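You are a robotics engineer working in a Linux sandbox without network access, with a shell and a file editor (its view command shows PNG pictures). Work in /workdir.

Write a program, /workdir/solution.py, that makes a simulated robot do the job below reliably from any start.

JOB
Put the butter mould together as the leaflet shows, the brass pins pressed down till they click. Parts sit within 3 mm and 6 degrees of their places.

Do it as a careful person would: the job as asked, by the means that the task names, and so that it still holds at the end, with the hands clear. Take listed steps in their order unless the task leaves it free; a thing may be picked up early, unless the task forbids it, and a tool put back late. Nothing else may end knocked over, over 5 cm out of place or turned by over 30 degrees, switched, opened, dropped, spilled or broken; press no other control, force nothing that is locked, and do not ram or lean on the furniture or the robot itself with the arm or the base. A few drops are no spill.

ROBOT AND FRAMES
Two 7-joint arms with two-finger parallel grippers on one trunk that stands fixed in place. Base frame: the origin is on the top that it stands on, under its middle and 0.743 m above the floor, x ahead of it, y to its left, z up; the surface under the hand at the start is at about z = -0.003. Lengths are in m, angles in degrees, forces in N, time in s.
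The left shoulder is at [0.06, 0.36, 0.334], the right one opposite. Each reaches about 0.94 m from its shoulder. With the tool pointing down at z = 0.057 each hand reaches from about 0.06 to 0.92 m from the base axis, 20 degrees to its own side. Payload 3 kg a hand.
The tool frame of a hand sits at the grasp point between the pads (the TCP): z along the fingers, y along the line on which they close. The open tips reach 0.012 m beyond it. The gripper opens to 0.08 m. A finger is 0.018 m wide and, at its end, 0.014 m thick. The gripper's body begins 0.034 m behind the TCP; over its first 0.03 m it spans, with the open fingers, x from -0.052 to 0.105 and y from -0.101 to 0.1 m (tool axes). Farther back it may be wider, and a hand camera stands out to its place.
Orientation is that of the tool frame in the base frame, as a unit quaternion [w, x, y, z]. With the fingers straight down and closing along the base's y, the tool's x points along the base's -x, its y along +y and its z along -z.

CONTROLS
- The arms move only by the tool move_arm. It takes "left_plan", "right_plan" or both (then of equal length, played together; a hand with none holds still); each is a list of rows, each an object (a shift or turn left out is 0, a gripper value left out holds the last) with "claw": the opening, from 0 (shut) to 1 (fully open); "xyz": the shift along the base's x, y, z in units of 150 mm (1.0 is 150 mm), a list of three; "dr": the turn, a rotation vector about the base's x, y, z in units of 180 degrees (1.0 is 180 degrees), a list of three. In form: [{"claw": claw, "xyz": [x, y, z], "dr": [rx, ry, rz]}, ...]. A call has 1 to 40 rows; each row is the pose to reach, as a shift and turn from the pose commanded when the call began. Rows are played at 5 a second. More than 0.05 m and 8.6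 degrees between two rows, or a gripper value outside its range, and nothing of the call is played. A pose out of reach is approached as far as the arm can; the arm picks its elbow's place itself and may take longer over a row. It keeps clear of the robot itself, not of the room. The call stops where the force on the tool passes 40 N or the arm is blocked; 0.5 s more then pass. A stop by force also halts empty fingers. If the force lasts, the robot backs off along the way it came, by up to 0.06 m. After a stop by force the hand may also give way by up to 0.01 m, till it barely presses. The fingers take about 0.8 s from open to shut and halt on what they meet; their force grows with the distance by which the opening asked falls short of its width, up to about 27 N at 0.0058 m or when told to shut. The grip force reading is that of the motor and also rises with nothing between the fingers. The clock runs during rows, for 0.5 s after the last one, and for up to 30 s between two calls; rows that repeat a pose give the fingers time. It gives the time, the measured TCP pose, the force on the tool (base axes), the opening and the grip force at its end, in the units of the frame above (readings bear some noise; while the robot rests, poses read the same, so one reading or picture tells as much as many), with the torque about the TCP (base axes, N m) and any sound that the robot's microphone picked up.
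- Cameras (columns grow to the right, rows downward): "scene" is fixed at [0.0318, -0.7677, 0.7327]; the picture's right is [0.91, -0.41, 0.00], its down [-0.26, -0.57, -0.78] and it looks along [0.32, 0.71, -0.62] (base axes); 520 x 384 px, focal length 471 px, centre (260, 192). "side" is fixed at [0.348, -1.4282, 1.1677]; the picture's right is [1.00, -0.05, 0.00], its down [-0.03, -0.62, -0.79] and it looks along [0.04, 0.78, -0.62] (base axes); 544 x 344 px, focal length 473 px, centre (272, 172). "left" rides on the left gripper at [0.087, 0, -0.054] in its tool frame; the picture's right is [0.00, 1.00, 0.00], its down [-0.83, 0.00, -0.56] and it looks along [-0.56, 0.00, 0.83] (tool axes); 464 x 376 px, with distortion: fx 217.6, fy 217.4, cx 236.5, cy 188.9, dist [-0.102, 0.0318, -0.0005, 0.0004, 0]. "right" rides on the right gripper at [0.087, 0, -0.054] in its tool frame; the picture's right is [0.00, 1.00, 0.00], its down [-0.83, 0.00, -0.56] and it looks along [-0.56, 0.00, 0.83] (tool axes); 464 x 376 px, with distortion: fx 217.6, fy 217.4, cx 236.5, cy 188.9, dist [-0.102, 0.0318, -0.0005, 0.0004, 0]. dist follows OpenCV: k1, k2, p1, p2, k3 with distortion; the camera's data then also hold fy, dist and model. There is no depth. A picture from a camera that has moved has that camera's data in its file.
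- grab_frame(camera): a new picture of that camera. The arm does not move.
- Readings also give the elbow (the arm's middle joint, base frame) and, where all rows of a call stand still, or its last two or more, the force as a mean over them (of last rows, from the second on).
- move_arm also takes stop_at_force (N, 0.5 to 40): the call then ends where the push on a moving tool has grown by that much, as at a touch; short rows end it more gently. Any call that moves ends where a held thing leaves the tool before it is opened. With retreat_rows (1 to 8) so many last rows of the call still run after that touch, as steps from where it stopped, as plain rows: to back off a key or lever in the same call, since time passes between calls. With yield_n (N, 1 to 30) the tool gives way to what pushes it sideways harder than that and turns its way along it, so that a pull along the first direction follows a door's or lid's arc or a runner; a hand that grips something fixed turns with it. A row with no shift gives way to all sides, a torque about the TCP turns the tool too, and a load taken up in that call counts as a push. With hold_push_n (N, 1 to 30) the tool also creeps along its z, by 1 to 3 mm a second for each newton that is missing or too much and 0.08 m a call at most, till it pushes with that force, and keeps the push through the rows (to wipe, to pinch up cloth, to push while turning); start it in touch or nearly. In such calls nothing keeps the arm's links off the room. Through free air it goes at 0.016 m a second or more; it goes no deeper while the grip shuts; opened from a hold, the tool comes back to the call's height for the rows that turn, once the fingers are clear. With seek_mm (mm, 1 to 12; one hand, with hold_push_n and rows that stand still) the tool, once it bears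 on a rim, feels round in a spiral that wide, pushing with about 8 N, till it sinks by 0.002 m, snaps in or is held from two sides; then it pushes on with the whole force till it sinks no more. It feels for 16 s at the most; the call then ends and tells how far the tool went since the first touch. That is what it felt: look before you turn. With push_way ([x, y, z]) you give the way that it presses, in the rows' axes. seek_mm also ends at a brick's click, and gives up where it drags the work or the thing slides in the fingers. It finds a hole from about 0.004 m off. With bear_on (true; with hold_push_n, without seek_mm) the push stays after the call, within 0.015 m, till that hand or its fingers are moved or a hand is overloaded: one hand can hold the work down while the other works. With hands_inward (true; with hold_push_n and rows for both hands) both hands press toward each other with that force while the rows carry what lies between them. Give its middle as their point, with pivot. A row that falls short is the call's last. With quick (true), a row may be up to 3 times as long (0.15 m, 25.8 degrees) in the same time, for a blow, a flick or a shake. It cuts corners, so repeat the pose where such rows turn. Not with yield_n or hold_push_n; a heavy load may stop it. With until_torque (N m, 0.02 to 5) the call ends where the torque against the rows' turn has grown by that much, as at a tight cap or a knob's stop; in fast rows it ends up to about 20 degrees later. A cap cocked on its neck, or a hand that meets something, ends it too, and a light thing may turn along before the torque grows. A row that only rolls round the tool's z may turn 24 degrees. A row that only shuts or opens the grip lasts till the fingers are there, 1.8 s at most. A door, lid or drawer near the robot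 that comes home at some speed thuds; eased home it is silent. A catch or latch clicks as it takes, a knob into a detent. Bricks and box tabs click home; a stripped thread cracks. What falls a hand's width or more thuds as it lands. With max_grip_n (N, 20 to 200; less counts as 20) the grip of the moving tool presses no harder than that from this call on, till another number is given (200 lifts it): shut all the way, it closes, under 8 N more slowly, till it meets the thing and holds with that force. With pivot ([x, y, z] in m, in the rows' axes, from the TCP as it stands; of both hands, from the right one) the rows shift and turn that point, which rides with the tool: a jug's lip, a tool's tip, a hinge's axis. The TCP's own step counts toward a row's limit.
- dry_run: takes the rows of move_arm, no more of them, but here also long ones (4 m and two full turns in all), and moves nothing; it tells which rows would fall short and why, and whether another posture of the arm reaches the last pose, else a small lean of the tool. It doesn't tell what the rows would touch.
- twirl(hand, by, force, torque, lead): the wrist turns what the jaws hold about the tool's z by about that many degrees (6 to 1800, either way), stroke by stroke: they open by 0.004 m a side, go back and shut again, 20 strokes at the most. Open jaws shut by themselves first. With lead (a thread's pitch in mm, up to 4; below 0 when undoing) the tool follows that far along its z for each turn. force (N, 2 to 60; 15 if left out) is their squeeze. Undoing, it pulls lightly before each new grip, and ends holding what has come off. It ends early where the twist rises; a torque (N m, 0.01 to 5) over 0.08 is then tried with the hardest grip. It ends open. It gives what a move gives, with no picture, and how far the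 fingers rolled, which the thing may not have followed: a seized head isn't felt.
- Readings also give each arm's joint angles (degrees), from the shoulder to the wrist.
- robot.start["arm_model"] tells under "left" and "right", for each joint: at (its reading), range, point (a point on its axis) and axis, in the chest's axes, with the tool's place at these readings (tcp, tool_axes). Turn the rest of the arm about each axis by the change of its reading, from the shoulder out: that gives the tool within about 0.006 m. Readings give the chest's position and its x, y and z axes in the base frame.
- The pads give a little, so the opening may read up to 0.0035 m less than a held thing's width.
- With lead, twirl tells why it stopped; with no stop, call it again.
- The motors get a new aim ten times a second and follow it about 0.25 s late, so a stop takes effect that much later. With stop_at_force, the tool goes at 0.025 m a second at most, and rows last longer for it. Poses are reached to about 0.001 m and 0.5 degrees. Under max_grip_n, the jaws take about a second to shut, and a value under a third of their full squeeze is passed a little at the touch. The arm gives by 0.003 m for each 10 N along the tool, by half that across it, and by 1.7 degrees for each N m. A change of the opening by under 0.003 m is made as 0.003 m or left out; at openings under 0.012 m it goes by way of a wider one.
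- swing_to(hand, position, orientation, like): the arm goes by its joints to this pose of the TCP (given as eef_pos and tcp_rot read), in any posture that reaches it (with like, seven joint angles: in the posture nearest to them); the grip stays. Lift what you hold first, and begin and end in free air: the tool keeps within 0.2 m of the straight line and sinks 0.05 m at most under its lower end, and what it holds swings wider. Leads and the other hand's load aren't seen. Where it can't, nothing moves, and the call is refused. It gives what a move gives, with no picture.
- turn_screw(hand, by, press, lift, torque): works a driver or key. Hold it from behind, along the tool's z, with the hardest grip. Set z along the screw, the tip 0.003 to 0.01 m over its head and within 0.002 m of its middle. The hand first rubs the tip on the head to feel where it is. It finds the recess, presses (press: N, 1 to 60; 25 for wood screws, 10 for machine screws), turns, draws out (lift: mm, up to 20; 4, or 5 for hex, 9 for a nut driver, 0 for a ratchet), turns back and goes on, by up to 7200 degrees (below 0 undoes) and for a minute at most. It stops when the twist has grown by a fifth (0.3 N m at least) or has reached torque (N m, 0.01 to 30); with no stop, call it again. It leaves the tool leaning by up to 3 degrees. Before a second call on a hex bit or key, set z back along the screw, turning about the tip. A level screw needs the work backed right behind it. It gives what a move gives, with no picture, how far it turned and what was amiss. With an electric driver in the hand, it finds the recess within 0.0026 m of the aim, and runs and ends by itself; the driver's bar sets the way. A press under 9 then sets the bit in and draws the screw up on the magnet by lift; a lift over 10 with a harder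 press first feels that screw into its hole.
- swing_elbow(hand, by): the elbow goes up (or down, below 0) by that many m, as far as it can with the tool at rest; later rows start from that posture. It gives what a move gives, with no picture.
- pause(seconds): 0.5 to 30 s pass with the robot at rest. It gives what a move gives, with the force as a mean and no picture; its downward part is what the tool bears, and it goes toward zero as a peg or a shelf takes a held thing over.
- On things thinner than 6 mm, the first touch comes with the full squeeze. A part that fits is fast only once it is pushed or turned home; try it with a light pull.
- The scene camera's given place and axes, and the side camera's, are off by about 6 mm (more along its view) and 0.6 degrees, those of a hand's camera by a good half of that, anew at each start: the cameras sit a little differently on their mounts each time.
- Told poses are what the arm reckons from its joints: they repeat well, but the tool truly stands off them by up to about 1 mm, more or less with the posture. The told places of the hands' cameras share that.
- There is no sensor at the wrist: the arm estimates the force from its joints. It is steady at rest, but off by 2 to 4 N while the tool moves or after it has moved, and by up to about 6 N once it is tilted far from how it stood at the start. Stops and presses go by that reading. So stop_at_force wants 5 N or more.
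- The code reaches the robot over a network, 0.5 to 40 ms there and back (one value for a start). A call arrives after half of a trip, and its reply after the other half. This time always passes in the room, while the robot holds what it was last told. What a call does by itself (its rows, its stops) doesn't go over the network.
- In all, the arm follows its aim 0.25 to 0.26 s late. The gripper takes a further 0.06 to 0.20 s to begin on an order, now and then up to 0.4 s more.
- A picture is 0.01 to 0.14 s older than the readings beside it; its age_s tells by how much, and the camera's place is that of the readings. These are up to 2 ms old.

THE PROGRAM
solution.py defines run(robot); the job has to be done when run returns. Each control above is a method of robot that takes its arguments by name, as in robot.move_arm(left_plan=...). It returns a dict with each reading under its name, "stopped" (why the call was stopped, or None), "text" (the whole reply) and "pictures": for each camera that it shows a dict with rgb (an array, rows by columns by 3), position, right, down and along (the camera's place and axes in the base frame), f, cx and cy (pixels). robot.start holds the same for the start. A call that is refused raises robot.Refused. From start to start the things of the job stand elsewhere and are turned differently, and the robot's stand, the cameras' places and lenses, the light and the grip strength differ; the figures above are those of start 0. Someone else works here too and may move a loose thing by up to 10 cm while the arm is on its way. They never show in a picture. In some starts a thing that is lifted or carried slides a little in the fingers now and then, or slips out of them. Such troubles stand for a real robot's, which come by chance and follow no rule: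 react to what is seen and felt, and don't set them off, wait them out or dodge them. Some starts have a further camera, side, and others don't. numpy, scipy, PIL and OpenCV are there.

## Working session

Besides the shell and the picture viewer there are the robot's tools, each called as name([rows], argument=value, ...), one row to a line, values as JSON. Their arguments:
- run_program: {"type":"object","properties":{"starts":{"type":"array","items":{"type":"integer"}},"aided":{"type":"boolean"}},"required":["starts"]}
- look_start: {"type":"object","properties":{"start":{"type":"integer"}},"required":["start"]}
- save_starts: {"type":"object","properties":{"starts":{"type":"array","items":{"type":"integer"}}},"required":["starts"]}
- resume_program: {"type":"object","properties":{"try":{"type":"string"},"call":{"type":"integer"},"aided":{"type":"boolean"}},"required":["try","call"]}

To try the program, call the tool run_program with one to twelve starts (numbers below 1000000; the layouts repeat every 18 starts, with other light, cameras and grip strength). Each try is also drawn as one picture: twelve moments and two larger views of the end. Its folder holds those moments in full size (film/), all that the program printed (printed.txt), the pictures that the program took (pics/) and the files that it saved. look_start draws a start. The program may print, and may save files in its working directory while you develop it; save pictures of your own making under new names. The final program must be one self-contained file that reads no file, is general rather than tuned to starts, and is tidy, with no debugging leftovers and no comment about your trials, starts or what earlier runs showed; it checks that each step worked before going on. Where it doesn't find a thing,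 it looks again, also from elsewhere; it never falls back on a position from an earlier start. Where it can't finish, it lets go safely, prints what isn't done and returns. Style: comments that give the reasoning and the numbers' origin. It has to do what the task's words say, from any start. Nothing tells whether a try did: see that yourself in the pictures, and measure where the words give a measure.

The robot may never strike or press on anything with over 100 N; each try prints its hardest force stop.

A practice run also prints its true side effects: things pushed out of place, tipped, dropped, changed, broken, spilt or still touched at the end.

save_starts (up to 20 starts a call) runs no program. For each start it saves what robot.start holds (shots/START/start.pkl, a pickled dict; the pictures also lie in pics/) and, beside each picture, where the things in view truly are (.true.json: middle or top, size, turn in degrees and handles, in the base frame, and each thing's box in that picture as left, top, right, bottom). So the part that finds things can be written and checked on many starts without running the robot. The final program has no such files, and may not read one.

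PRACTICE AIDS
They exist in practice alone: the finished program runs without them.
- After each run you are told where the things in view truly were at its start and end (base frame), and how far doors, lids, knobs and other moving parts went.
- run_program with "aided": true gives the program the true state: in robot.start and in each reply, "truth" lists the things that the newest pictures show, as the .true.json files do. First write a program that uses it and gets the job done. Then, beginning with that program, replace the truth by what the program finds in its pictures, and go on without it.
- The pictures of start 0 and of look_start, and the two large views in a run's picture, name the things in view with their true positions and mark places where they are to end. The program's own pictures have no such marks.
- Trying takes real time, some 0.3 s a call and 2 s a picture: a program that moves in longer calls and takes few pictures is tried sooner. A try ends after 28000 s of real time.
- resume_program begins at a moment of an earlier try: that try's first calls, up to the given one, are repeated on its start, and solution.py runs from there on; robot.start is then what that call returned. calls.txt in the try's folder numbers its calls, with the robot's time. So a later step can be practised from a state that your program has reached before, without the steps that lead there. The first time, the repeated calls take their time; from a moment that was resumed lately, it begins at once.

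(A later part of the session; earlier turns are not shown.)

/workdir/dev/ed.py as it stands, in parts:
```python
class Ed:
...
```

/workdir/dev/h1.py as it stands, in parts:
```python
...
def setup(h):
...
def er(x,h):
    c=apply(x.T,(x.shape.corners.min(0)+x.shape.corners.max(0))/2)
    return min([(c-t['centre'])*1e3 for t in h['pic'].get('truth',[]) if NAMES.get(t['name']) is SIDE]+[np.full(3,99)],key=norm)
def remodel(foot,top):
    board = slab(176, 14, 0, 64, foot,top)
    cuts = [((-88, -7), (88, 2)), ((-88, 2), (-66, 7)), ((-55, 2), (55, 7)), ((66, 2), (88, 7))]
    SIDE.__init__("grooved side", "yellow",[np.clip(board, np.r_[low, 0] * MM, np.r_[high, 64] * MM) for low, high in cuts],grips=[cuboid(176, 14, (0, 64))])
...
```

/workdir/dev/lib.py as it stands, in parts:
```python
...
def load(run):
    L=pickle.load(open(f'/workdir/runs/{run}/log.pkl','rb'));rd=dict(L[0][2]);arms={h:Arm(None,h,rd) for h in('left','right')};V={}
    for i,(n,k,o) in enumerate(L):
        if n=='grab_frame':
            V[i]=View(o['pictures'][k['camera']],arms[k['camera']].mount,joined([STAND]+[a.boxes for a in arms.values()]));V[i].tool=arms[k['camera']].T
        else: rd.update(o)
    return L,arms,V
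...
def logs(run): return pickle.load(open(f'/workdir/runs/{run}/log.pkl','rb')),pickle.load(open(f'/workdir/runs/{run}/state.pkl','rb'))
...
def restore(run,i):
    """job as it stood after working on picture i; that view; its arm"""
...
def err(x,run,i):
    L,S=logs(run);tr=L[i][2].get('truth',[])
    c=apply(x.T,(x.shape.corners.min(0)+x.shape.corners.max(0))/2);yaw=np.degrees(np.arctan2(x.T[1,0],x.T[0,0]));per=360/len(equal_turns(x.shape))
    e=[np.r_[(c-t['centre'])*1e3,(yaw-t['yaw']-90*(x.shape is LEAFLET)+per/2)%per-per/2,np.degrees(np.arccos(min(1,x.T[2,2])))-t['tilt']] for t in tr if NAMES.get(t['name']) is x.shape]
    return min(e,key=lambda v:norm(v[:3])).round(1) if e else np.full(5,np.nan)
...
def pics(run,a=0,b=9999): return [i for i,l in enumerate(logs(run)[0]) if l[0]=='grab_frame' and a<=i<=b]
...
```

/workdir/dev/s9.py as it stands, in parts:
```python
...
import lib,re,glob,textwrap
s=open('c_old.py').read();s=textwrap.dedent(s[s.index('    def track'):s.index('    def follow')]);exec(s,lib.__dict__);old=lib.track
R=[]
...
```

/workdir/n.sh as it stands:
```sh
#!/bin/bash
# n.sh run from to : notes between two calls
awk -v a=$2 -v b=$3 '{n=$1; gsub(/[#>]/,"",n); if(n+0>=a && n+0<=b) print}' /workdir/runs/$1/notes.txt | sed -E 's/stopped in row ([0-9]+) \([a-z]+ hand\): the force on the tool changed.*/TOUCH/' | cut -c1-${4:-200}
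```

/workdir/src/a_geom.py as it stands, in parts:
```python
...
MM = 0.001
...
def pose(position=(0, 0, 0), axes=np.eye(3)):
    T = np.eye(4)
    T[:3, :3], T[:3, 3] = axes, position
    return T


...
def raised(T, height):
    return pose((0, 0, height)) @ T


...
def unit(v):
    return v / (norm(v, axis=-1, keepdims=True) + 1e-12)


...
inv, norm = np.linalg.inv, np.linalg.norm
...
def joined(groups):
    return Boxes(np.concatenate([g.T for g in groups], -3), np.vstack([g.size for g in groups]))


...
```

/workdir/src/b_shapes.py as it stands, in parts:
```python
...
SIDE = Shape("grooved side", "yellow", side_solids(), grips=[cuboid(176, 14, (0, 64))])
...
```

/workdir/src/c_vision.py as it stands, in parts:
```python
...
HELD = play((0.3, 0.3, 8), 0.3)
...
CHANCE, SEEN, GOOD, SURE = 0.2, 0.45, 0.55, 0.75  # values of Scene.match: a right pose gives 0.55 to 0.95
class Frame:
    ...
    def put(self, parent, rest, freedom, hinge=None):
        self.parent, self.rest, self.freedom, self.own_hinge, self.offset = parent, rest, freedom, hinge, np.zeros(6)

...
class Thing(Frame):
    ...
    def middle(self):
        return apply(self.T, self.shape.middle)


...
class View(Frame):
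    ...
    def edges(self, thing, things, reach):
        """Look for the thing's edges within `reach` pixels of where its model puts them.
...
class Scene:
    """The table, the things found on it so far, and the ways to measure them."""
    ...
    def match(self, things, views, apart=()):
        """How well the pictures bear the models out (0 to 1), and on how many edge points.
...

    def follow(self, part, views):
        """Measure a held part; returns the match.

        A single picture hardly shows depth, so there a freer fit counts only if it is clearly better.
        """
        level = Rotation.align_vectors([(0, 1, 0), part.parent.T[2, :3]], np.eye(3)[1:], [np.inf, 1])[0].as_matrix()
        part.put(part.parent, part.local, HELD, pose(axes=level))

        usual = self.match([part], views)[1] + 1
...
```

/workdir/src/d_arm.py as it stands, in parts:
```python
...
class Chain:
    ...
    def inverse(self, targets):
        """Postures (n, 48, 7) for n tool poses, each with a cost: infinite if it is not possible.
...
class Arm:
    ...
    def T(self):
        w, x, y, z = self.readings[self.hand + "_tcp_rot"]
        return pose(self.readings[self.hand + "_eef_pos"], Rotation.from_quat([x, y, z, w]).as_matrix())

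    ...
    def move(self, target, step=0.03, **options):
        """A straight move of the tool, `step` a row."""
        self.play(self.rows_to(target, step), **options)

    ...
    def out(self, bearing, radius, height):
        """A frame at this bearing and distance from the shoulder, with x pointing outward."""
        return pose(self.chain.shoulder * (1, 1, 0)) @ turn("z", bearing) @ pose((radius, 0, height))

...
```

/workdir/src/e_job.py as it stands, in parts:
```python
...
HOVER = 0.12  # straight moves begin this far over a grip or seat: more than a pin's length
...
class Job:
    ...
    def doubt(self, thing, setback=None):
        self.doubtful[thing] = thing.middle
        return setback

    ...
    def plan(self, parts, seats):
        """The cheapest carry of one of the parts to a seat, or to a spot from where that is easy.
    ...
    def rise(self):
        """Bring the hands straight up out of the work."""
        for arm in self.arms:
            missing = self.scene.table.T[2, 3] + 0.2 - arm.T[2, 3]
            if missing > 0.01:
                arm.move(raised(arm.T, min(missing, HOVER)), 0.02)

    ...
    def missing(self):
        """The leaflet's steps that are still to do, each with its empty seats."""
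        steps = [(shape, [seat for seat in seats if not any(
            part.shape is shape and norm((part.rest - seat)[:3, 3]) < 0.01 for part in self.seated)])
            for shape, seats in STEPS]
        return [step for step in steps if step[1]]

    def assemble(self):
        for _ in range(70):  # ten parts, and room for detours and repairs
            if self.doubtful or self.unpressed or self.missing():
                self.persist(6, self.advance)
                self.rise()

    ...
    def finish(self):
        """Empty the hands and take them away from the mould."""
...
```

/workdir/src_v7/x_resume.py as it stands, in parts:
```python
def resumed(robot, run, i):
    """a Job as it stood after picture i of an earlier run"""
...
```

View /workdir/dev/a.png

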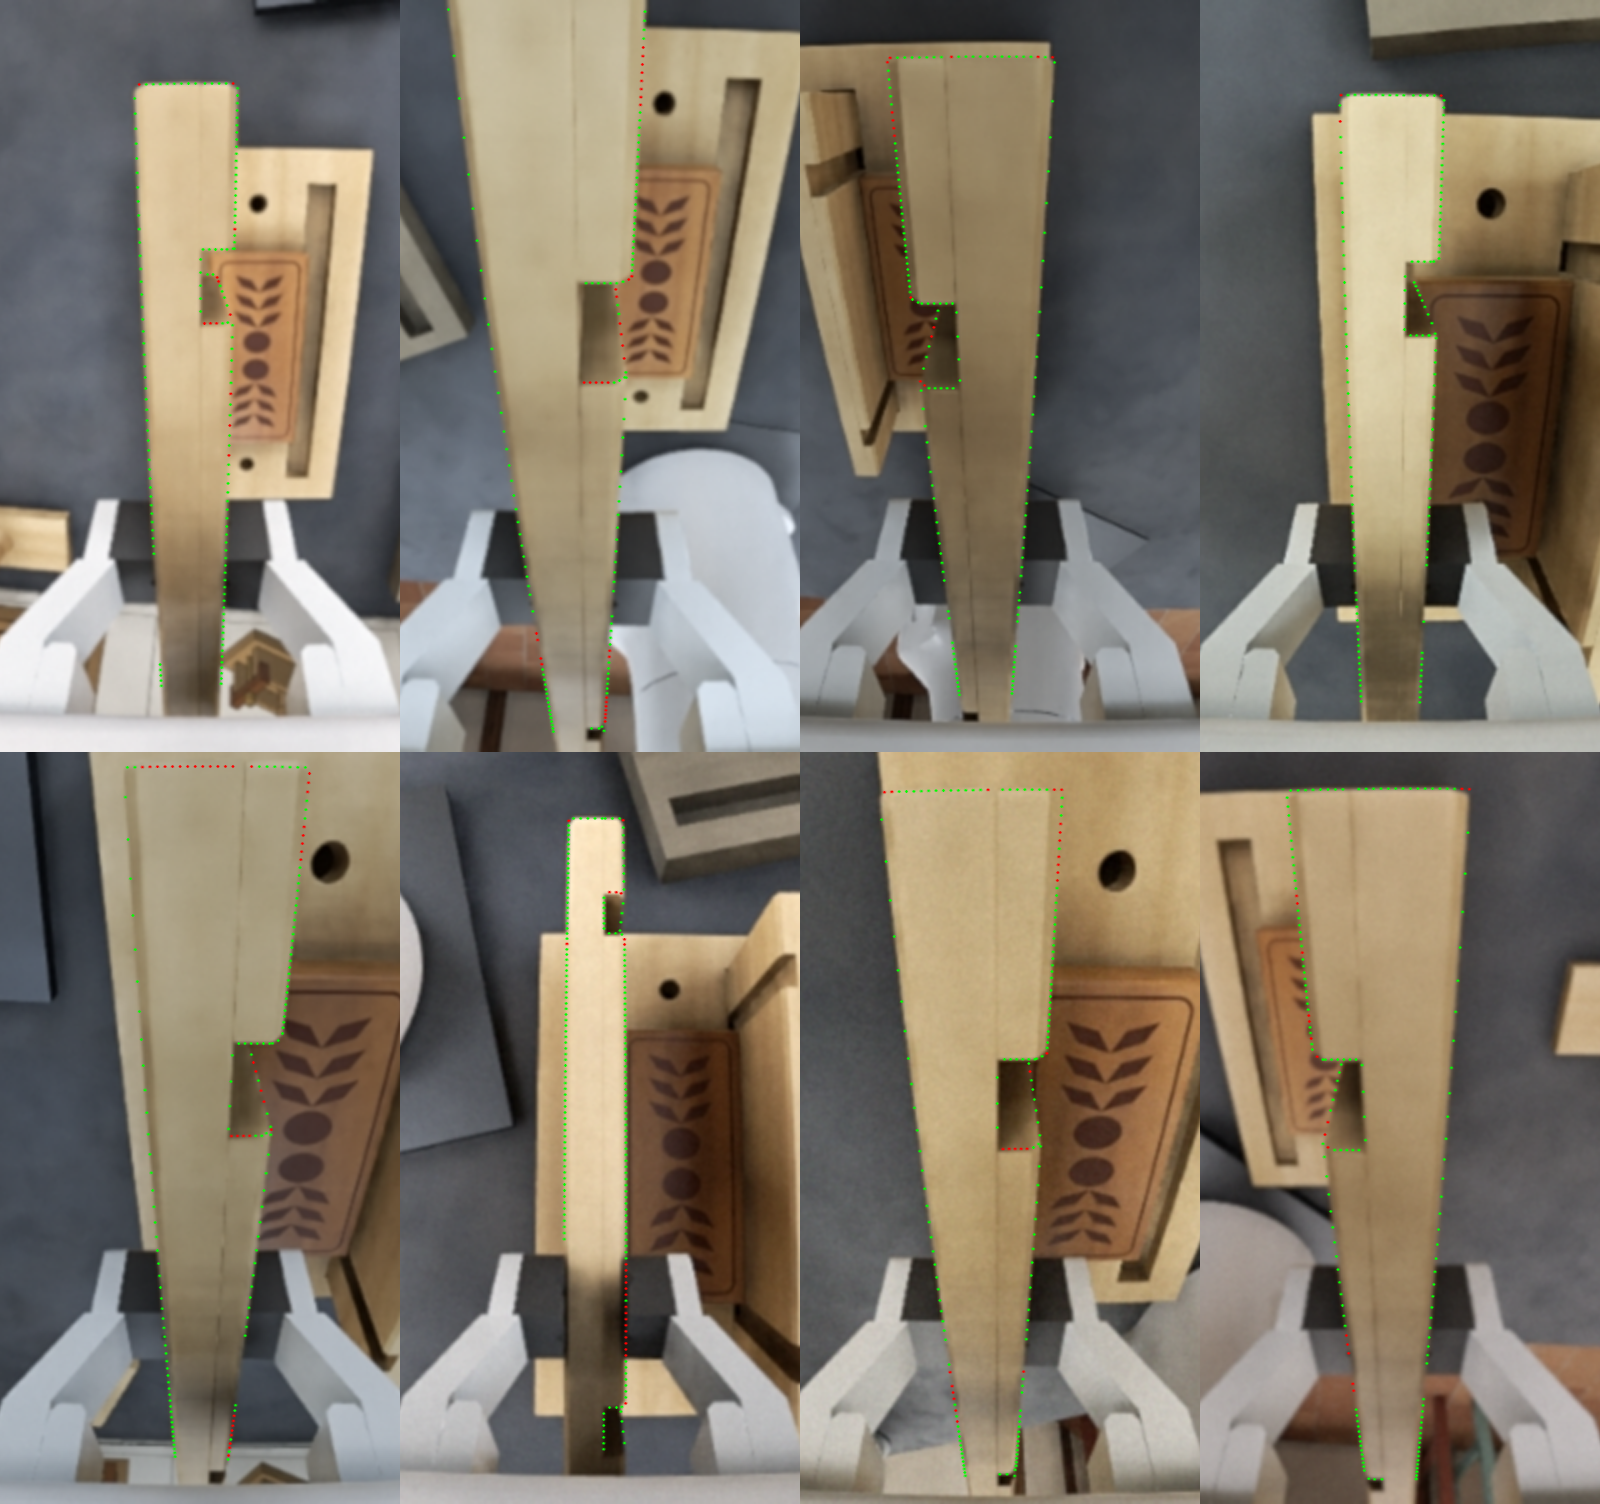

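```bash
cd /workdir/dev && cat > h2.py <<'E'
from h1 import *
for h in H:
    j,v,arm,p=setup(h)
    if not p:continue
    e0=er(p,h);sc=j.scene;log=[];m0=sc.match
    def m(th,V,*a):
        r=m0(th,V,*a);log.append((*r,*(er(p,h)),p.freedom is HELD));return r
    sc.match=m;f=sc.follow(p,[v]);e=er(p,h)
    A=np.array(log);s=CHANCE+(A[:,0]-CHANCE)*A[:,1]/(A[0,1]+1);near=abs(A[:,4]-e0[2])<2
    if abs(e[2]-e0[2])>2 or abs(e[2])>2 or norm(e0)>2.5:print(h['run'],h['i'],'before',e0.round(1),'after',e.round(1),'stay %.2f other %.2f'%(s[near].max(),s[~near].max(initial=0)),'HELD only: %.2f %.2f'%(s[near&(A[:,5]>0)].max(),s[~near&(A[:,5]>0)].max(initial=0)))
E
python h2.py
```

```text
023_start41 156 before [-0.9 -4.3  4.8] after [-0.5 -0.4  0.2] stay 0.54 other 0.54 HELD only: 0.28 0.35
023_start41 160 before [-0.9 -0.4  4. ] after [-0.7 -0.2  4.9] stay 0.69 other 0.61 HELD only: 0.69 0.61
023_start46 96 before [ 0.4 -0.9 -0.7] after [ 0.6 -1.1 -4. ] stay 0.59 other 0.60 HELD only: 0.57 0.60
023_start47 195 before [-3.3  0.   1.4] after [-1.5  0.3 -0.1] stay 0.57 other 0.40 HELD only: 0.39 0.40
025_start75 159 before [ 1.   1.  -1.5] after [ 0.4  0.8 -6.9] stay 0.72 other 0.74 HELD only: 0.72 0.74
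025_start78 127 before [ 1.3  0.2 15.3] after [ 0.6  0.1 -0.3] stay 0.14 other 0.64 HELD only: 0.11 0.64
025_start78 131 before [ 0.7  0.7 -1.2] after [-2.  -0.4  5.1] stay 0.54 other 0.55 HELD only: 0.47 0.51
025_start85 147 before [-1.  -0.6  2.1] after [-1.4 -0.3 -6.8] stay 0.71 other 0.72 HELD only: 0.70 0.72
026_start107 91 before [-0.3  0.2 -0.4] after [-0.3 -0.4  5. ] stay 0.50 other 0.59 HELD only: 0.47 0.59
026_start107 95 before [-0.3 -0.8  4.7] after [-0.6 -0.3 -1.2] stay 0.23 other 0.84 HELD only: 0.23 0.79
026_start93 95 before [-0.1  0.4 -0.3] after [-0.3  1.3 -3.7] stay 0.50 other 0.63 HELD only: 0.50 0.60
```

```bash
cd /workdir/dev && cp ../src/c_vision.py c_old.py && cat > e1.py <<'E'
from ed import Ed
with Ed('c_vision.py') as e:
    e.r("so there a freer fit counts only if it is clearly better.","so there a sunk or freer fit counts only if it is clearly better.")
    e.r('''pose(axes=level))

        usual = self.match([part], views)[1] + 1
''','''pose(axes=level))
        usual, height = self.match([part], views)[1] + 1, part.middle[2]
''')
    e.r('''                # Each point counts by what it has over chance, so a pose gains nothing by hiding edges.
                results.append((CHANCE + (match - CHANCE) * count / usual, part.offset))
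''','''                handicap = 0.15 * (len(views) == 1 and abs(part.middle[2] - height) > 2.5 * MM)
                # Each point counts by what it has over chance, so a pose gains nothing by hiding edges.
                results.append((CHANCE + (match - CHANCE) * count / usual - handicap, part.offset))
''')
    e.r("seen = depth.clip(MM) < self.free_depth[row, column]","seen = (0.011 < depth) & (depth < self.free_depth[row, column])")
E
PYTHONPATH=. python e1.py; cat > s8.py <<'E'
from lib import *
import lib,re,glob,textwrap,warnings
s=open('c_old.py').read();s=textwrap.dedent(s[s.index('    def follow'):]);exec(s,lib.__dict__);old=lib.follow
R=[]
for f in sorted(glob.glob('../runs/02[0-6]*/notes.txt'))[int(sys.argv[1])::2]:
    run=f.split('/')[2];txt=open(f).read();L,S=logs(run);P=pics(run)
    for i,n in sorted(set((int(a),int(b or 1)) for a,b in re.findall(r'(\d+)> held (\d)?',txt))):
        if n>1 or i not in S:continue
        j,v,arm=restore(run,i);p=j.load(arm)
        if not p:continue
        start=p.rest;out=[];p.put(arm,start,HELD);e0=err(p,run,i)[:3]
        for fn in(old,Scene.follow):
            p.put(arm,start,HELD);m=fn(j.scene,p,[v]);e=err(p,run,i);out+=[m,norm(e[:2]),abs(e[2])]
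        R.append(out)
        if abs(out[1]-out[4])>1 or abs(out[2]-out[5])>1.5:print(run,i,p.shape.name[:6],e0,'old %.2f %.1f %.1f  new %.2f %.1f %.1f'%tuple(out),flush=True)
    logs.cache_clear()
print(len(R),np.nanmean(R,0).round(2))
E
(python s8.py 0 > s0.txt 2>&1 & python s8.py 1 > s1.txt 2>&1; wait); cat s0.txt s1.txt | sort -k3
```

```text
458 [0.74 0.86 0.79 0.73 0.86 0.76]
497 [0.72 1.39 1.09 0.71 1.39 1.07]
023_start41 448 brass  [-0.3  0.  -3.5] old 0.56 0.5 0.4  new 0.51 0.5 4.1
021_start17 531 brass  [-1.4  6.4 -0.5] old 0.47 6.5 3.2  new 0.43 6.6 0.6
020_start9 593 brass  [-4.5  0.2 -0.4] old 0.44 4.5 5.2  new 0.37 4.5 0.6
020_start9 599 brass  [-4.9 -0.5  5.3] old 0.44 4.9 2.1  new 0.41 4.9 4.8
023_start41 444 brass  [0.2 0.4 0.3] old 0.56 0.3 3.8  new 0.56 0.5 0.5
026_start107 156 groove [ 0.2 -0.1  0.3] old 0.72 0.3 3.1  new 0.72 0.2 0.1
023_start46 96 groove [ 0.4 -0.9 -0.7] old 0.60 1.3 4.0  new 0.59 0.8 0.9
025_start78 131 groove [ 0.7  0.7 -1.2] old 0.55 2.0 5.1  new 0.54 0.3 0.9
025_start75 159 groove [ 1.   1.  -1.5] old 0.75 0.9 6.9  new 0.73 1.6 0.9
026_start93 95 groove [-0.1  0.4 -0.3] old 0.63 1.2 4.1  new 0.52 0.4 0.8
026_start107 91 groove [-0.3  0.2 -0.4] old 0.59 0.5 5.0  new 0.51 0.9 2.0
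023_start41 156 groove [-0.9 -4.3  4.8] old 0.54 0.6 0.2  new 0.48 0.6 4.0
025_start85 147 groove [-1.  -0.6  2.1] old 0.73 1.4 6.8  new 0.71 1.6 0.2
023_start44 629 presse [-0.8  0.7  8.6] old 0.41 0.4 1.9  new 0.31 4.0 7.4
```

```bash
cd /workdir/dev && python - <<'E'
import pickle,numpy as np
H=pickle.load(open('held.pkl','rb'))
D=np.unique([[h['pic']['pictures'][h['hand']]['f'],*h['pic']['pictures'][h['hand']]['dist']] for h in H],axis=0)
np.set_printoptions(suppress=True,precision=4)
print(len(D),D.min(0),D.max(0))
x=np.linspace(0,4.3,431)
for f,k1,k2,*_ in D[np.argsort(D[:,2])[:8]]:
    y=x*(1+k1*x*x+k2*x**4)*f
    print(f,k1,k2,'corner at',x[np.argmax(y>298)],'max',y.max().round(),'first fall',x[np.argmax(np.diff(y)<0)],'min after',y[200:].min().round())
E
```

```text
1 [217.6     -0.102    0.0318  -0.0005   0.0004   0.    ] [217.6     -0.102    0.0318  -0.0005   0.0004   0.    ]
217.6 -0.102 0.0318 corner at 1.48 max 9344.0 first fall 0.0 min after 479.0
```

```bash
cd /workdir/dev && cat > h3.py <<'E'
from h1 import *
import traceback
np.seterr(invalid='raise')
n=0
for h in H:
    j,v,arm,p=setup(h)
    if not p:continue
    rest=p.rest
    for top in(0.01,0.4,0.8,1.2,1.6):
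        remodel(1.2,top);p.put(arm,rest,HELD)
        try:j.scene.follow(p,[v])
        except FloatingPointError as e:
            tb=e.__traceback__
            while tb.tb_next:tb=tb.tb_next
            l=tb.tb_frame.f_locals;k=(l['slopes']**2).sum(1).argmin();print(h['run'],h['i'],top,tb.tb_lineno,l['slopes'][k],l['pixels'][k],l['motion'][k],l['normal'][k],l['tangent'][k],l['depth'][l['seen']][k]);sys.exit()
print('none')
E
python h3.py
```

```text
none
```

```bash
cd /workdir/dev && cp ../src/c_vision.py /tmp/c_new.py && cp c_old.py ../src/c_vision.py && python h3.py; cp /tmp/c_new.py ../src/c_vision.py; cat ../src/a_geom.py ../src/b_shapes.py c_old.py | sed -n 514p
```

```text
026_start97 99 1.6 514 [0. 0. 0.] [333.97030458 219.79867672] [[6.08339290e+08 6.14076124e+08]
 [6.08339290e+08 6.14076124e+08]
 [6.08339290e+08 6.14076124e+08]] [ 0.71041743 -0.70378056] [0.70378056 0.71041743] 0.010001816055180218
            beside = eye + 9 * (points + 3.5 * slopes / (slopes ** 2).sum(1, keepdims=True) - eye)
```

```bash
cd /workdir/dev && cp ../src/e_job.py e_old.py && cat > e1.py <<'E'
from ed import Ed
with Ed('d_arm.py') as e:
    e.r('''def spun(v, axis, angle):''','''def backed(tools, distance):
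    """Tool poses drawn back as steeply upward as the fingers can slide off what is between them."""
    way = unit((0, 0, 1, 0) - tools[..., 2, 1, None] * tools[..., 1])
    return tools + distance * way[..., None] * (0, 0, 0, 1)


def spun(v, axis, angle):''')
with Ed('e_job.py') as e:
    e.r('''        obstacles = joined([around, itself])
        targets, lifts = T @ tools, np.array([raised(pose(), height) for height in (0, HOVER / 2, HOVER)])
''','''        obstacles, targets = joined([around, itself]), T @ tools
        ways = np.stack([backed(targets, distance) for distance in (0, HOVER / 2, HOVER)], 1)
''')
    e.r("(abs(targets[:, 2, 1]) < 0.35)","(abs(targets[:, 2, 1]) < 0.8)")
    e.r("arm.chain.inverse((lifts @ targets[index, None]).reshape(-1, 4, 4))","arm.chain.inverse(ways[index].reshape(-1, 4, 4))")
    e.r("arm.move(raised(target, height), 0.015)","arm.move(backed(target, height), 0.015)")
    e.r('''        arm.move(raised(arm.T, 0.03), 0.005)  # gently out of its slot
        arm.move(raised(arm.T, HOVER - 0.03), 0.015)''','''        arm.move(backed(arm.T, 0.03), 0.005)  # gently out of its slot
        arm.move(backed(arm.T, HOVER - 0.03), 0.015)''')
    e.r("[raised(arm.T, height) for height in (0.015, 0.03, 0.05)]","[backed(arm.T, height) for height in (0.015, 0.03, 0.05)]")
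    e.r("arm.move(raised(arm.T, 0.06), 0.01)","arm.move(backed(arm.T, 0.06), 0.01)")
E
PYTHONPATH=. python e1.py; cat > n1.py <<'E'
from lib import *
import glob,re
for f in sorted(glob.glob('../runs/02[0-6]*/notes.txt')+glob.glob('../runs/019*/notes.txt'))[int(sys.argv[1])::2]:
    run=f.split('/')[2];txt=open(f).read()
    hits=re.findall(r'(\d+)> plan \w+ <(\w+)[^>]*> ([\d.]+) (Nudge|Drag)',txt)
    hits=[h for h in hits if h[3]=='Nudge'][:9]
    if not hits:continue
    L,S=logs(run)
    for i,name,c,kind in hits:
        k=max(x for x in S if x<=int(i));j,v,arm=restore(run,k)
        ps=[t for t in j.scene.things if t.shape.name.startswith(name) and t not in j.seated]
        p=min(ps,key=lambda t:t.T[2,2]);seats=dict(j.missing())[p.shape];t=time.time()
        try:
            o=j.plan([p],seats);s='%s %.1f'%(type(o).__name__,o.cost)+(' w%.0f roll %.2f down %.2f %s'%(o.width*1e3,(p.T@o.grasp)[2,1],(p.T@o.grasp)[2,2],'seat' if o.support is j.base else 'table') if isinstance(o,Carry) else '')
        except Setback as e:s=str(e)
        print(run,i,name,p.T[2,:3].round(2),'was',kind,c,'now',s,'%.0fs'%(time.time()-t),flush=True)
    logs.cache_clear()
E
(python n1.py 0 > s0.txt 2>&1 & python n1.py 1 > s1.txt 2>&1; wait); cat s0.txt s1.txt | sort
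```

```text
019_start1 418 brass [1.   0.   0.07] was Nudge 2.00 now Nudge 8.0 2s
019_start1 439 brass [1.   0.   0.07] was Nudge 3.56 now Nudge 15.3 3s
019_start1 456 brass [1.   0.   0.07] was Nudge 3.74 now Nudge 7.8 3s
019_start1 473 brass [ 1.   -0.    0.07] was Nudge 3.68 now Nudge 5.5 3s
019_start1 490 brass [ 1.   -0.    0.07] was Nudge 3.72 now Nudge 3.8 4s
019_start1 507 brass [ 1.   -0.    0.07] was Nudge 2.00 now Nudge 2.9 3s
019_start1 525 brass [1.   0.   0.07] was Nudge 3.48 now Nudge 1.9 4s
020_start6 196 grooved [-0.04  0.88  0.47] was Nudge 11.15 now Nudge 11.2 2s
020_start8 102 grooved [ 0. -1.  0.] was Nudge 13.67 now Nudge 13.7 3s
020_start9 472 brass [ 1.   -0.    0.08] was Nudge 13.17 now Carry 10.5 w8 roll 0.00 down -0.99 table 13s
020_start9 901 presser [-0.    0.89  0.46] was Nudge 22.45 now Nudge 20.5 10s
021_start12 251 end [-0.88 -0.01  0.48] was Nudge 6.06 now Nudge 6.1 3s
021_start12 734 brass [ 1.   -0.    0.05] was Nudge 23.74 now Nudge 26.1 10s
021_start12 752 brass [1.   0.   0.05] was Nudge 37.03 now Nudge 39.4 10s
021_start16 100 grooved [ 0. -0.  1.] was Nudge 14.19 now Nudge 14.2 2s
021_start16 124 grooved [ 0. -0.  1.] was Nudge 7.41 now Nudge 7.7 3s
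021_start17 113 grooved [-0.08  0.99  0.14] was Nudge 6.69 now Nudge 7.0 3s
021_start17 496 brass [ 1.   -0.    0.07] was Nudge 1.53 now Nudge 1.5 8s
022_start52 580 brass [ 0.93 -0.    0.37] was Nudge 9.91 now Carry 10.2 w8 roll 0.00 down -0.99 table 14s
022_start52 688 brass [ 0.93 -0.    0.37] was Nudge 9.92 now Carry 10.2 w8 roll 0.00 down -0.99 table 14s
022_start52 714 brass [0.93 0.   0.37] was Nudge 11.82 now Carry 8.5 w8 roll -0.00 down -0.93 table 14s
022_start52 730 brass [0.93 0.   0.37] was Nudge 11.79 now Carry 8.5 w8 roll 0.00 down -0.93 table 15s
022_start52 758 brass [0.93 0.   0.37] was Nudge 12.92 now Carry 8.5 w8 roll -0.00 down -0.93 table 15s
022_start52 786 brass [0.93 0.   0.37] was Nudge 13.58 now Carry 8.5 w8 roll -0.00 down -0.93 table 14s
022_start52 814 brass [0.93 0.   0.37] was Nudge 14.22 now Carry 8.5 w8 roll -0.00 down -0.93 table 15s
022_start52 843 brass [0.93 0.   0.37] was Nudge 14.21 now Carry 8.5 w8 roll -0.00 down -0.93 table 15s
022_start52 859 brass [0.93 0.   0.37] was Nudge 14.57 now Carry 8.5 w8 roll -0.00 down -0.93 table 14s
023_start47 75 print [-0.  0.  1.] was Nudge 10.04 now Nudge 10.0 5s
023_start48 230 end [-0.87  0.5   0.  ] was Nudge 9.09 now Nudge 9.1 2s
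023_start48 252 end [ 1. -0.  0.] was Nudge 8.79 now Nudge 8.8 2s
026_start93 165 grooved [ 0.1 -0.6  0.8] was Nudge 15.86 now Carry 7.3 w14 roll 0.60 down -0.80 seat 5s
026_start93 177 grooved [ 0.1 -0.6  0.8] was Nudge 14.94 now Carry 7.3 w14 roll 0.60 down -0.80 seat 5s
026_start93 208 grooved [ 0.25 -0.65  0.71] was Nudge 10.17 now Carry 10.9 w14 roll 0.65 down -0.71 seat 5s
026_start93 220 grooved [ 0.25 -0.66  0.71] was Nudge 10.16 now Carry 10.7 w14 roll 0.66 down -0.71 seat 5s
026_start93 244 grooved [ 0.24 -0.73  0.64] was Nudge 9.99 now Carry 16.3 w64 roll 0.64 down -0.73 table 10s
026_start93 268 grooved [ 0.23 -0.82  0.52] was Nudge 9.89 now Carry 14.5 w64 roll 0.52 down -0.82 table 11s
026_start93 280 grooved [ 0.23 -0.82  0.52] was Nudge 9.89 now Carry 14.5 w64 roll 0.52 down -0.82 table 11s
026_start93 323 grooved [ 0.22 -0.8   0.56] was Nudge 9.55 now Carry 16.0 w64 roll 0.56 down -0.80 table 10s
026_start93 335 grooved [ 0.22 -0.8   0.55] was Nudge 11.41 now Carry 15.6 w64 roll 0.55 down -0.80 table 10s
```

```bash
cd /workdir && ./n.sh 026_start93 110 138 330 | grep -v "track\|aim\|grooves"; grep -h REFUSED runs/02[56]*/notes.txt | cut -d' ' -f2- | sed -E 's/[0-9.]+/N/g' | cut -c1-250 | sort | uniq -c | sort -rn | head
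```

```text
  #110 move r 160.00 [229.8 222 192.2] [73 19 1 115 -1 46 -42] [1.6 -0.6 0.2] 29.90   
110> plan left <grooved off[-0.3 -0.1 0 -0 -0 0] err[-0.4 0.1 -0.2 -0.3 0]> 6.57 Carry 0.01 -0.97 -0.97 seat [0 0.033 0.014] [0 0 1]
  #111 swin r 163.80 [519.5 -360.5 549.9] [-0 -16 0 104 0 92 0] [-0.6 1 0.3] 29.90   
  #112 swin l 167.20 [378.6 454.3 172.5] [-52 -29 46 171 59 28 112] [-1.1 -0.6 1.5] 80.00   
  #113 move l 168.50 [378.7 454.2 172.5] [-52 -29 47 171 59 28 112] [-1 -0.9 1.7] 30.40   
  #117 move l 171.20 [379 453.2 103.4] [-57 -3 54 167 76 5 94] [-1.2 0.1 0.8] 30.40   
  #121 move l 173.30 [379.8 453.4 83.4] [-57 8 53 161 94 -3 73] [-0.1 0.5 0.9] 30.40   
  #122 move l 175.30 [378.9 453.5 52.7] [-29 15 23 152 124 -2 39] [-1.2 -0.6 1.1] 30.40   
  #123 move l 176.40 [379 453.8 52.9] [-29 15 23 152 124 -2 39] [-1.5 -0.2 1.7] 14.00   
  #124 move l 178.30 [379.1 453.8 82.7] [-71 16 66 156 107 -11 54] [-0.6 0.9 0.6] 13.10   
  #125 move l 180.20 [379.4 453.6 173.1] [-108 27 102 149 133 -32 24] [0.7 0.2 -0.1] 13.10   
126> REFUSED swing_to it found no way there; nothing moved
  #128 move l 181.60 [391.1 466.4 163.7] [-106 25 99 149 128 -28 22] [-0.5 0.8 0.1] 13.10   
  #129 move l 182.30 [401.3 478.1 157] [-104 23 96 150 124 -25 20] [-1.5 1.1 -0.1] 13.10   
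  #130 move l 183.20 [412.5 489.5 150.3] [-100 21 92 149 119 -22 19] [-1 0.5 0.7] 13.10   
  #131 move l 184.10 [421.8 499.3 145.8] [-99 20 90 150 114 -18 17] [-0.3 0.3 -0.1] 13.10   
  #132 move l 185.00 [431.7 507.6 143.8] [-98 17 88 150 110 -14 15] [-1 0.4 -0.1] 13.10   
  #133 move l 185.90 [441.3 516.3 141.7] [-95 15 83 150 105 -11 14] [-1.3 0.5 0.5] 13.10   
  #134 move l 186.90 [448.4 523 140.8] [-93 13 80 150 101 -7 11] [-3.1 1 1.7] 13.10   
  #135 move l 188.30 [456.7 528 141.9] [-92 14 79 150 98 -6 7] [-0.9 1 0.1] 13.10   
  #136 move l 189.20 [463.6 532.2 143.1] [-93 13 79 151 88 -4 10] [-0.4 0.6 1] 13.10   
  #137 move l 190.10 [468.4 534.9 146.3] [-95 12 79 151 85 -1 6] [-1.7 0.8 0.3] 13.10   
  #138 move l 191.00 [472.4 537.1 148.2] [-94 9 78 152 78 3 7] [-1.4 0.7 0.9] 13.10   
     17 REFUSED swing_to it found no way there; nothing moved
```

```bash
cd /workdir && cat src/x_resume.py src/x_slips.py src/x_drops.py; sed -n 140,152p runs/026_start93/calls.txt | cut -c1-120
```

```text
def resumed(robot, run, i):
    """a Job as it stood after picture i of an earlier run"""
    L=_pk.load(open(f'/workdir/runs/{run}/log.pkl','rb'));st=_pk.load(open(f'/workdir/runs/{run}/state.pkl','rb'))[i]
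    robot.start={**L[0][2],**robot.start}
    j=Job(robot);sc=j.scene;sc.table.rest,sc.table.offset=st['table'];j.room=ROOM;by={s.name:s for s in _NAMES.values()}
    for a in j.arms:a.mount.offset=st['mounts'][a.hand]
    sc.things=[Thing(by[t[0]],None,t[2],t[4]) for t in st['things']]
    for th,t in zip(sc.things,st['things']):
        th.parent=sc.table if t[1]=='table' else getattr(j,t[1]) if isinstance(t[1],str) else sc.things[t[1]];th.offset=t[3]
        if t[5]:j.seated.append(th)
        if th.shape is BASE:j.base=th
    return j
def _run(robot):
    rng=np.random.default_rng(int(abs(robot.start['left_eef_pos'][0])*1e4)+SEED); done=set(); put=Job.put
    def slipping(job,carry):
        arm,part=carry.arm,carry.part
        if part not in done and rng.random()<ODDS.get(part.shape,0):
            done.add(part)
            if rng.random()<.2:
                arm.move(pose((*rng.normal(0,.002,2),-rng.uniform(0,.07)))@arm.T); rows=[{'claw':1}]
            else:
                other=job.other(arm)
                q0=arm.joints; q1=arm.route(carry.end,job.on_tool(arm),job.obstacles(arm))[0]; f=rng.uniform(0.1,1)
                d=norm(np.diff(arm.chain.forward([q0,q1])[:,:3,3],axis=0)); f0=max(0,f-.1/d)
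                job.swing(arm,q0+f0*(q1-q0))
                rows=arm.rows_to(pose((arm.chain.forward(q0+f*(q1-q0))[0]-arm.T)[:3,3])@arm.T,.049)
                rows=[{**r,'claw':min(1,arm.opening/.08+.4)} if k>=len(rows)-2 else r for k,r in enumerate(rows)]
            arm.play(rows); arm.set_opening(0); note('DROP',part)
            raise Setback('dev drop')
        done.add(part)
        return put(job,carry)
    Job.put=slipping
    _real(robot)
def _run(robot):
    job=Job(robot); job.survey(0); sc=job.scene
    seed=int(abs(robot.start['left_eef_pos'][0])*1e4); rng=np.random.default_rng(seed)
    n=rng.choice([0,1,3,3,5])
    while len(job.seated)<n: job.persist(6,job.advance); job.rise()
    for shape,seats in job.missing():
        for part in [t for t in sc.things if t.shape is shape and t not in job.seated]:
            try:
                for _ in range(3):
                    carry=job.plan([part],seats)
                    if carry.support: break
                    job.drag(carry); job.rise()
                arm=carry.arm
                job.take(carry)
                mode=rng.choice(['source','mould']) if shape in (SIDE,END,PIN) else 'mould'
                if mode=='source':
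                    arm.move(pose((*rng.normal(0,.008,2),-rng.uniform(0,.06)))@arm.T@turn('z',rng.normal(0,5)))
                else:
                    job.travel(arm,carry.end)
                    for _ in range(20):
                        T=pose((*rng.uniform(-.06,.06,2),.02))@arm.T@turn('z',rng.uniform(-40,40))
                        q,c=job.rate(arm,T[None],job.obstacles(arm))
                        if np.isfinite(c[0]): job.travel(arm,q[0]); break
                centre=part.middle*(1,1,0)+(0,0,.02)
                arm.set_opening(.08); sc.things.remove(part); job.rise(); arm.set_opening(0.08)
                note('DROP',shape.name.replace(' ','_'),mode,*[str(round(v,4)) for v in centre])
                for h in (-150,-90,-30,30,90,150): job.look_at(centre,.26,job.arms,24,h)
                note('DROPEND')
                arm.set_opening(0.07)
            except (Setback,robot.Refused) as e:
                print(shape.name,e)
                for a in job.arms:
                    with suppress(Setback): job.check_grip(a)
                    if job.load(a): a.set_opening(.08); sc.things.remove(job.load(a))
                job.rise()
140 193.7 s move_arm
141 194.7 s move_arm
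142 195.6 s move_arm
143 196.5 s move_arm
144 197.4 s move_arm
145 198.1 s move_arm
146 199.0 s move_arm
147 201.2 s swing_to
148 202.2 s pause
149 202.2 s grab_frame
150 205.8 s swing_to
151 206.8 s pause
152 206.8 s grab_frame
```

```bash
cd /workdir && cat > /tmp/r.py <<'E'
def _run(robot):
    late=robot.start['time']>300
    j=resumed(robot,'026_start93',268 if late else 165)
    p=[t for t in j.scene.things if t.shape is SIDE and t not in j.seated][0]
    j.doubt(p); j.rise()
    try: j.assemble()
    finally: j.finish()
E
./build.sh dev "$(cat src/x_resume.py /tmp/r.py)"; sed -n 265,270p runs/026_start93/calls.txt
```

```text
2106 ../solution.py
265 502.4 s swing_to
266 503.4 s pause
267 503.4 s grab_frame
268 527.0 s swing_to
269 527.0 s dry_run
270 527.7 s move_arm
```

resume_program(try="026_start93", call=146, aided=true)

```text
start 93: the program ran to its end; ended at 953 s after 470 calls; force stops 0; side effects: none; picture: runs/027_start93/film.png
truly, at the start (base frame, m): butter mould base middle [0.275, 0.206, 0.002], turned -63.0 degrees; carved print block middle [0.389, -0.039, 0.002], turned 164.0 degrees; grooved side middle [0.379, 0.454, 0.031], turned -8.0 degrees; end piece middle [0.475, 0.591, 0.035], turned -81.0 degrees; wooden yoke middle [0.312, -0.152, 0.009], turned -107.0 degrees; grooved side middle [0.369, 0.388, 0.031], turned -8.0 degrees; end piece middle [0.483, 0.536, 0.035], turned -81.0 degrees; wooden yoke middle [0.427, 0.071, 0.009], turned -37.0 degrees; butter presser middle [0.473, 0.231, 0.031], turned -137.0 degrees; brass pin middle [0.563, 0.605, 0.05], turned -81.0 degrees; brass pin middle [0.572, 0.55, 0.05], turned -81.0 degrees; leaflet middle [0.68, 0.162, 0.124], turned -97.0 degrees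; long drainer middle [0.374, 0.421, 0.001], turned -98.0 degrees; short drainer middle [0.518, 0.57, 0.006], turned -81.0 degrees
truly, at the end (base frame, m): butter mould base middle [0.274, 0.207, 0.002], turned -63.0 degrees; carved print block middle [0.274, 0.207, 0.018], turned 117.0 degrees; grooved side middle [0.304, 0.222, 0.037], turned -63.0 degrees; end piece middle [0.247, 0.261, 0.041], turned -63.0 degrees; wooden yoke middle [0.239, 0.278, 0.067], turned -63.0 degrees; grooved side middle [0.245, 0.192, 0.037], turned -63.0 degrees; end piece middle [0.302, 0.152, 0.041], turned -63.0 degrees; wooden yoke middle [0.31, 0.137, 0.067], turned -63.0 degrees; butter presser middle [0.274, 0.207, 0.069], turned -63.0 degrees; brass pin middle [0.239, 0.277, 0.052], turned 23.0 degrees; brass pin middle [0.31, 0.137, 0.053], turned 101.0 degrees
Setback: the left arm met something on the way to the end piece.
Setback: the yoke slipped out of the fingers.
Setback: the left arm does not see the brass pin.
Setback: the left arm does not see the brass pin.
cpu 158 calls 471 pics 88
```

resume_program(try="026_start93", call=267, aided=true)

```text
start 93: the program ran to its end; ended at 1291 s after 505 calls; force stops 0; side effects: none; picture: runs/028_start93/film.png
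truly, at the start (base frame, m): butter mould base middle [0.275, 0.206, 0.002], turned -63.0 degrees; carved print block middle [0.389, -0.039, 0.002], turned 164.0 degrees; grooved side middle [0.379, 0.454, 0.031], turned -8.0 degrees; end piece middle [0.475, 0.591, 0.035], turned -81.0 degrees; wooden yoke middle [0.312, -0.152, 0.009], turned -107.0 degrees; grooved side middle [0.369, 0.388, 0.031], turned -8.0 degrees; end piece middle [0.483, 0.536, 0.035], turned -81.0 degrees; wooden yoke middle [0.427, 0.071, 0.009], turned -37.0 degrees; butter presser middle [0.473, 0.231, 0.031], turned -137.0 degrees; brass pin middle [0.563, 0.605, 0.05], turned -81.0 degrees; brass pin middle [0.572, 0.55, 0.05], turned -81.0 degrees; leaflet middle [0.68, 0.162, 0.124], turned -97.0 degrees; long drainer middle [0.374, 0.421, 0.001], turned -98.0 degrees; short drainer middle [0.518, 0.57, 0.006], turned -81.0 degrees
truly, at the end (base frame, m): butter mould base middle [0.275, 0.206, 0.002], turned -63.0 degrees; carved print block middle [0.275, 0.207, 0.018], turned 117.0 degrees; grooved side middle [0.304, 0.221, 0.037], turned -63.0 degrees; end piece middle [0.302, 0.152, 0.041], turned -64.0 degrees; wooden yoke middle [0.24, 0.277, 0.067], turned -64.0 degrees; grooved side middle [0.245, 0.192, 0.037], turned -64.0 degrees; end piece middle [0.248, 0.261, 0.041], turned 116.0 degrees; wooden yoke middle [0.309, 0.137, 0.067], turned 116.0 degrees; butter presser middle [0.274, 0.207, 0.069], turned 117.0 degrees; brass pin middle [0.309, 0.137, 0.052], turned 87.0 degrees; brass pin middle [0.241, 0.276, 0.052], turned 148.0 degrees
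Setback: the left arm met something on the way to the end piece.
Setback: things near the brass pin have been moved.
Setback: things near the brass pin have been moved.
Setback: the left arm does not see the brass pin.
Setback: the left arm cannot reach its goal.
Setback: the presser slipped out of the fingers.
cpu 164 calls 506 pics 79
```

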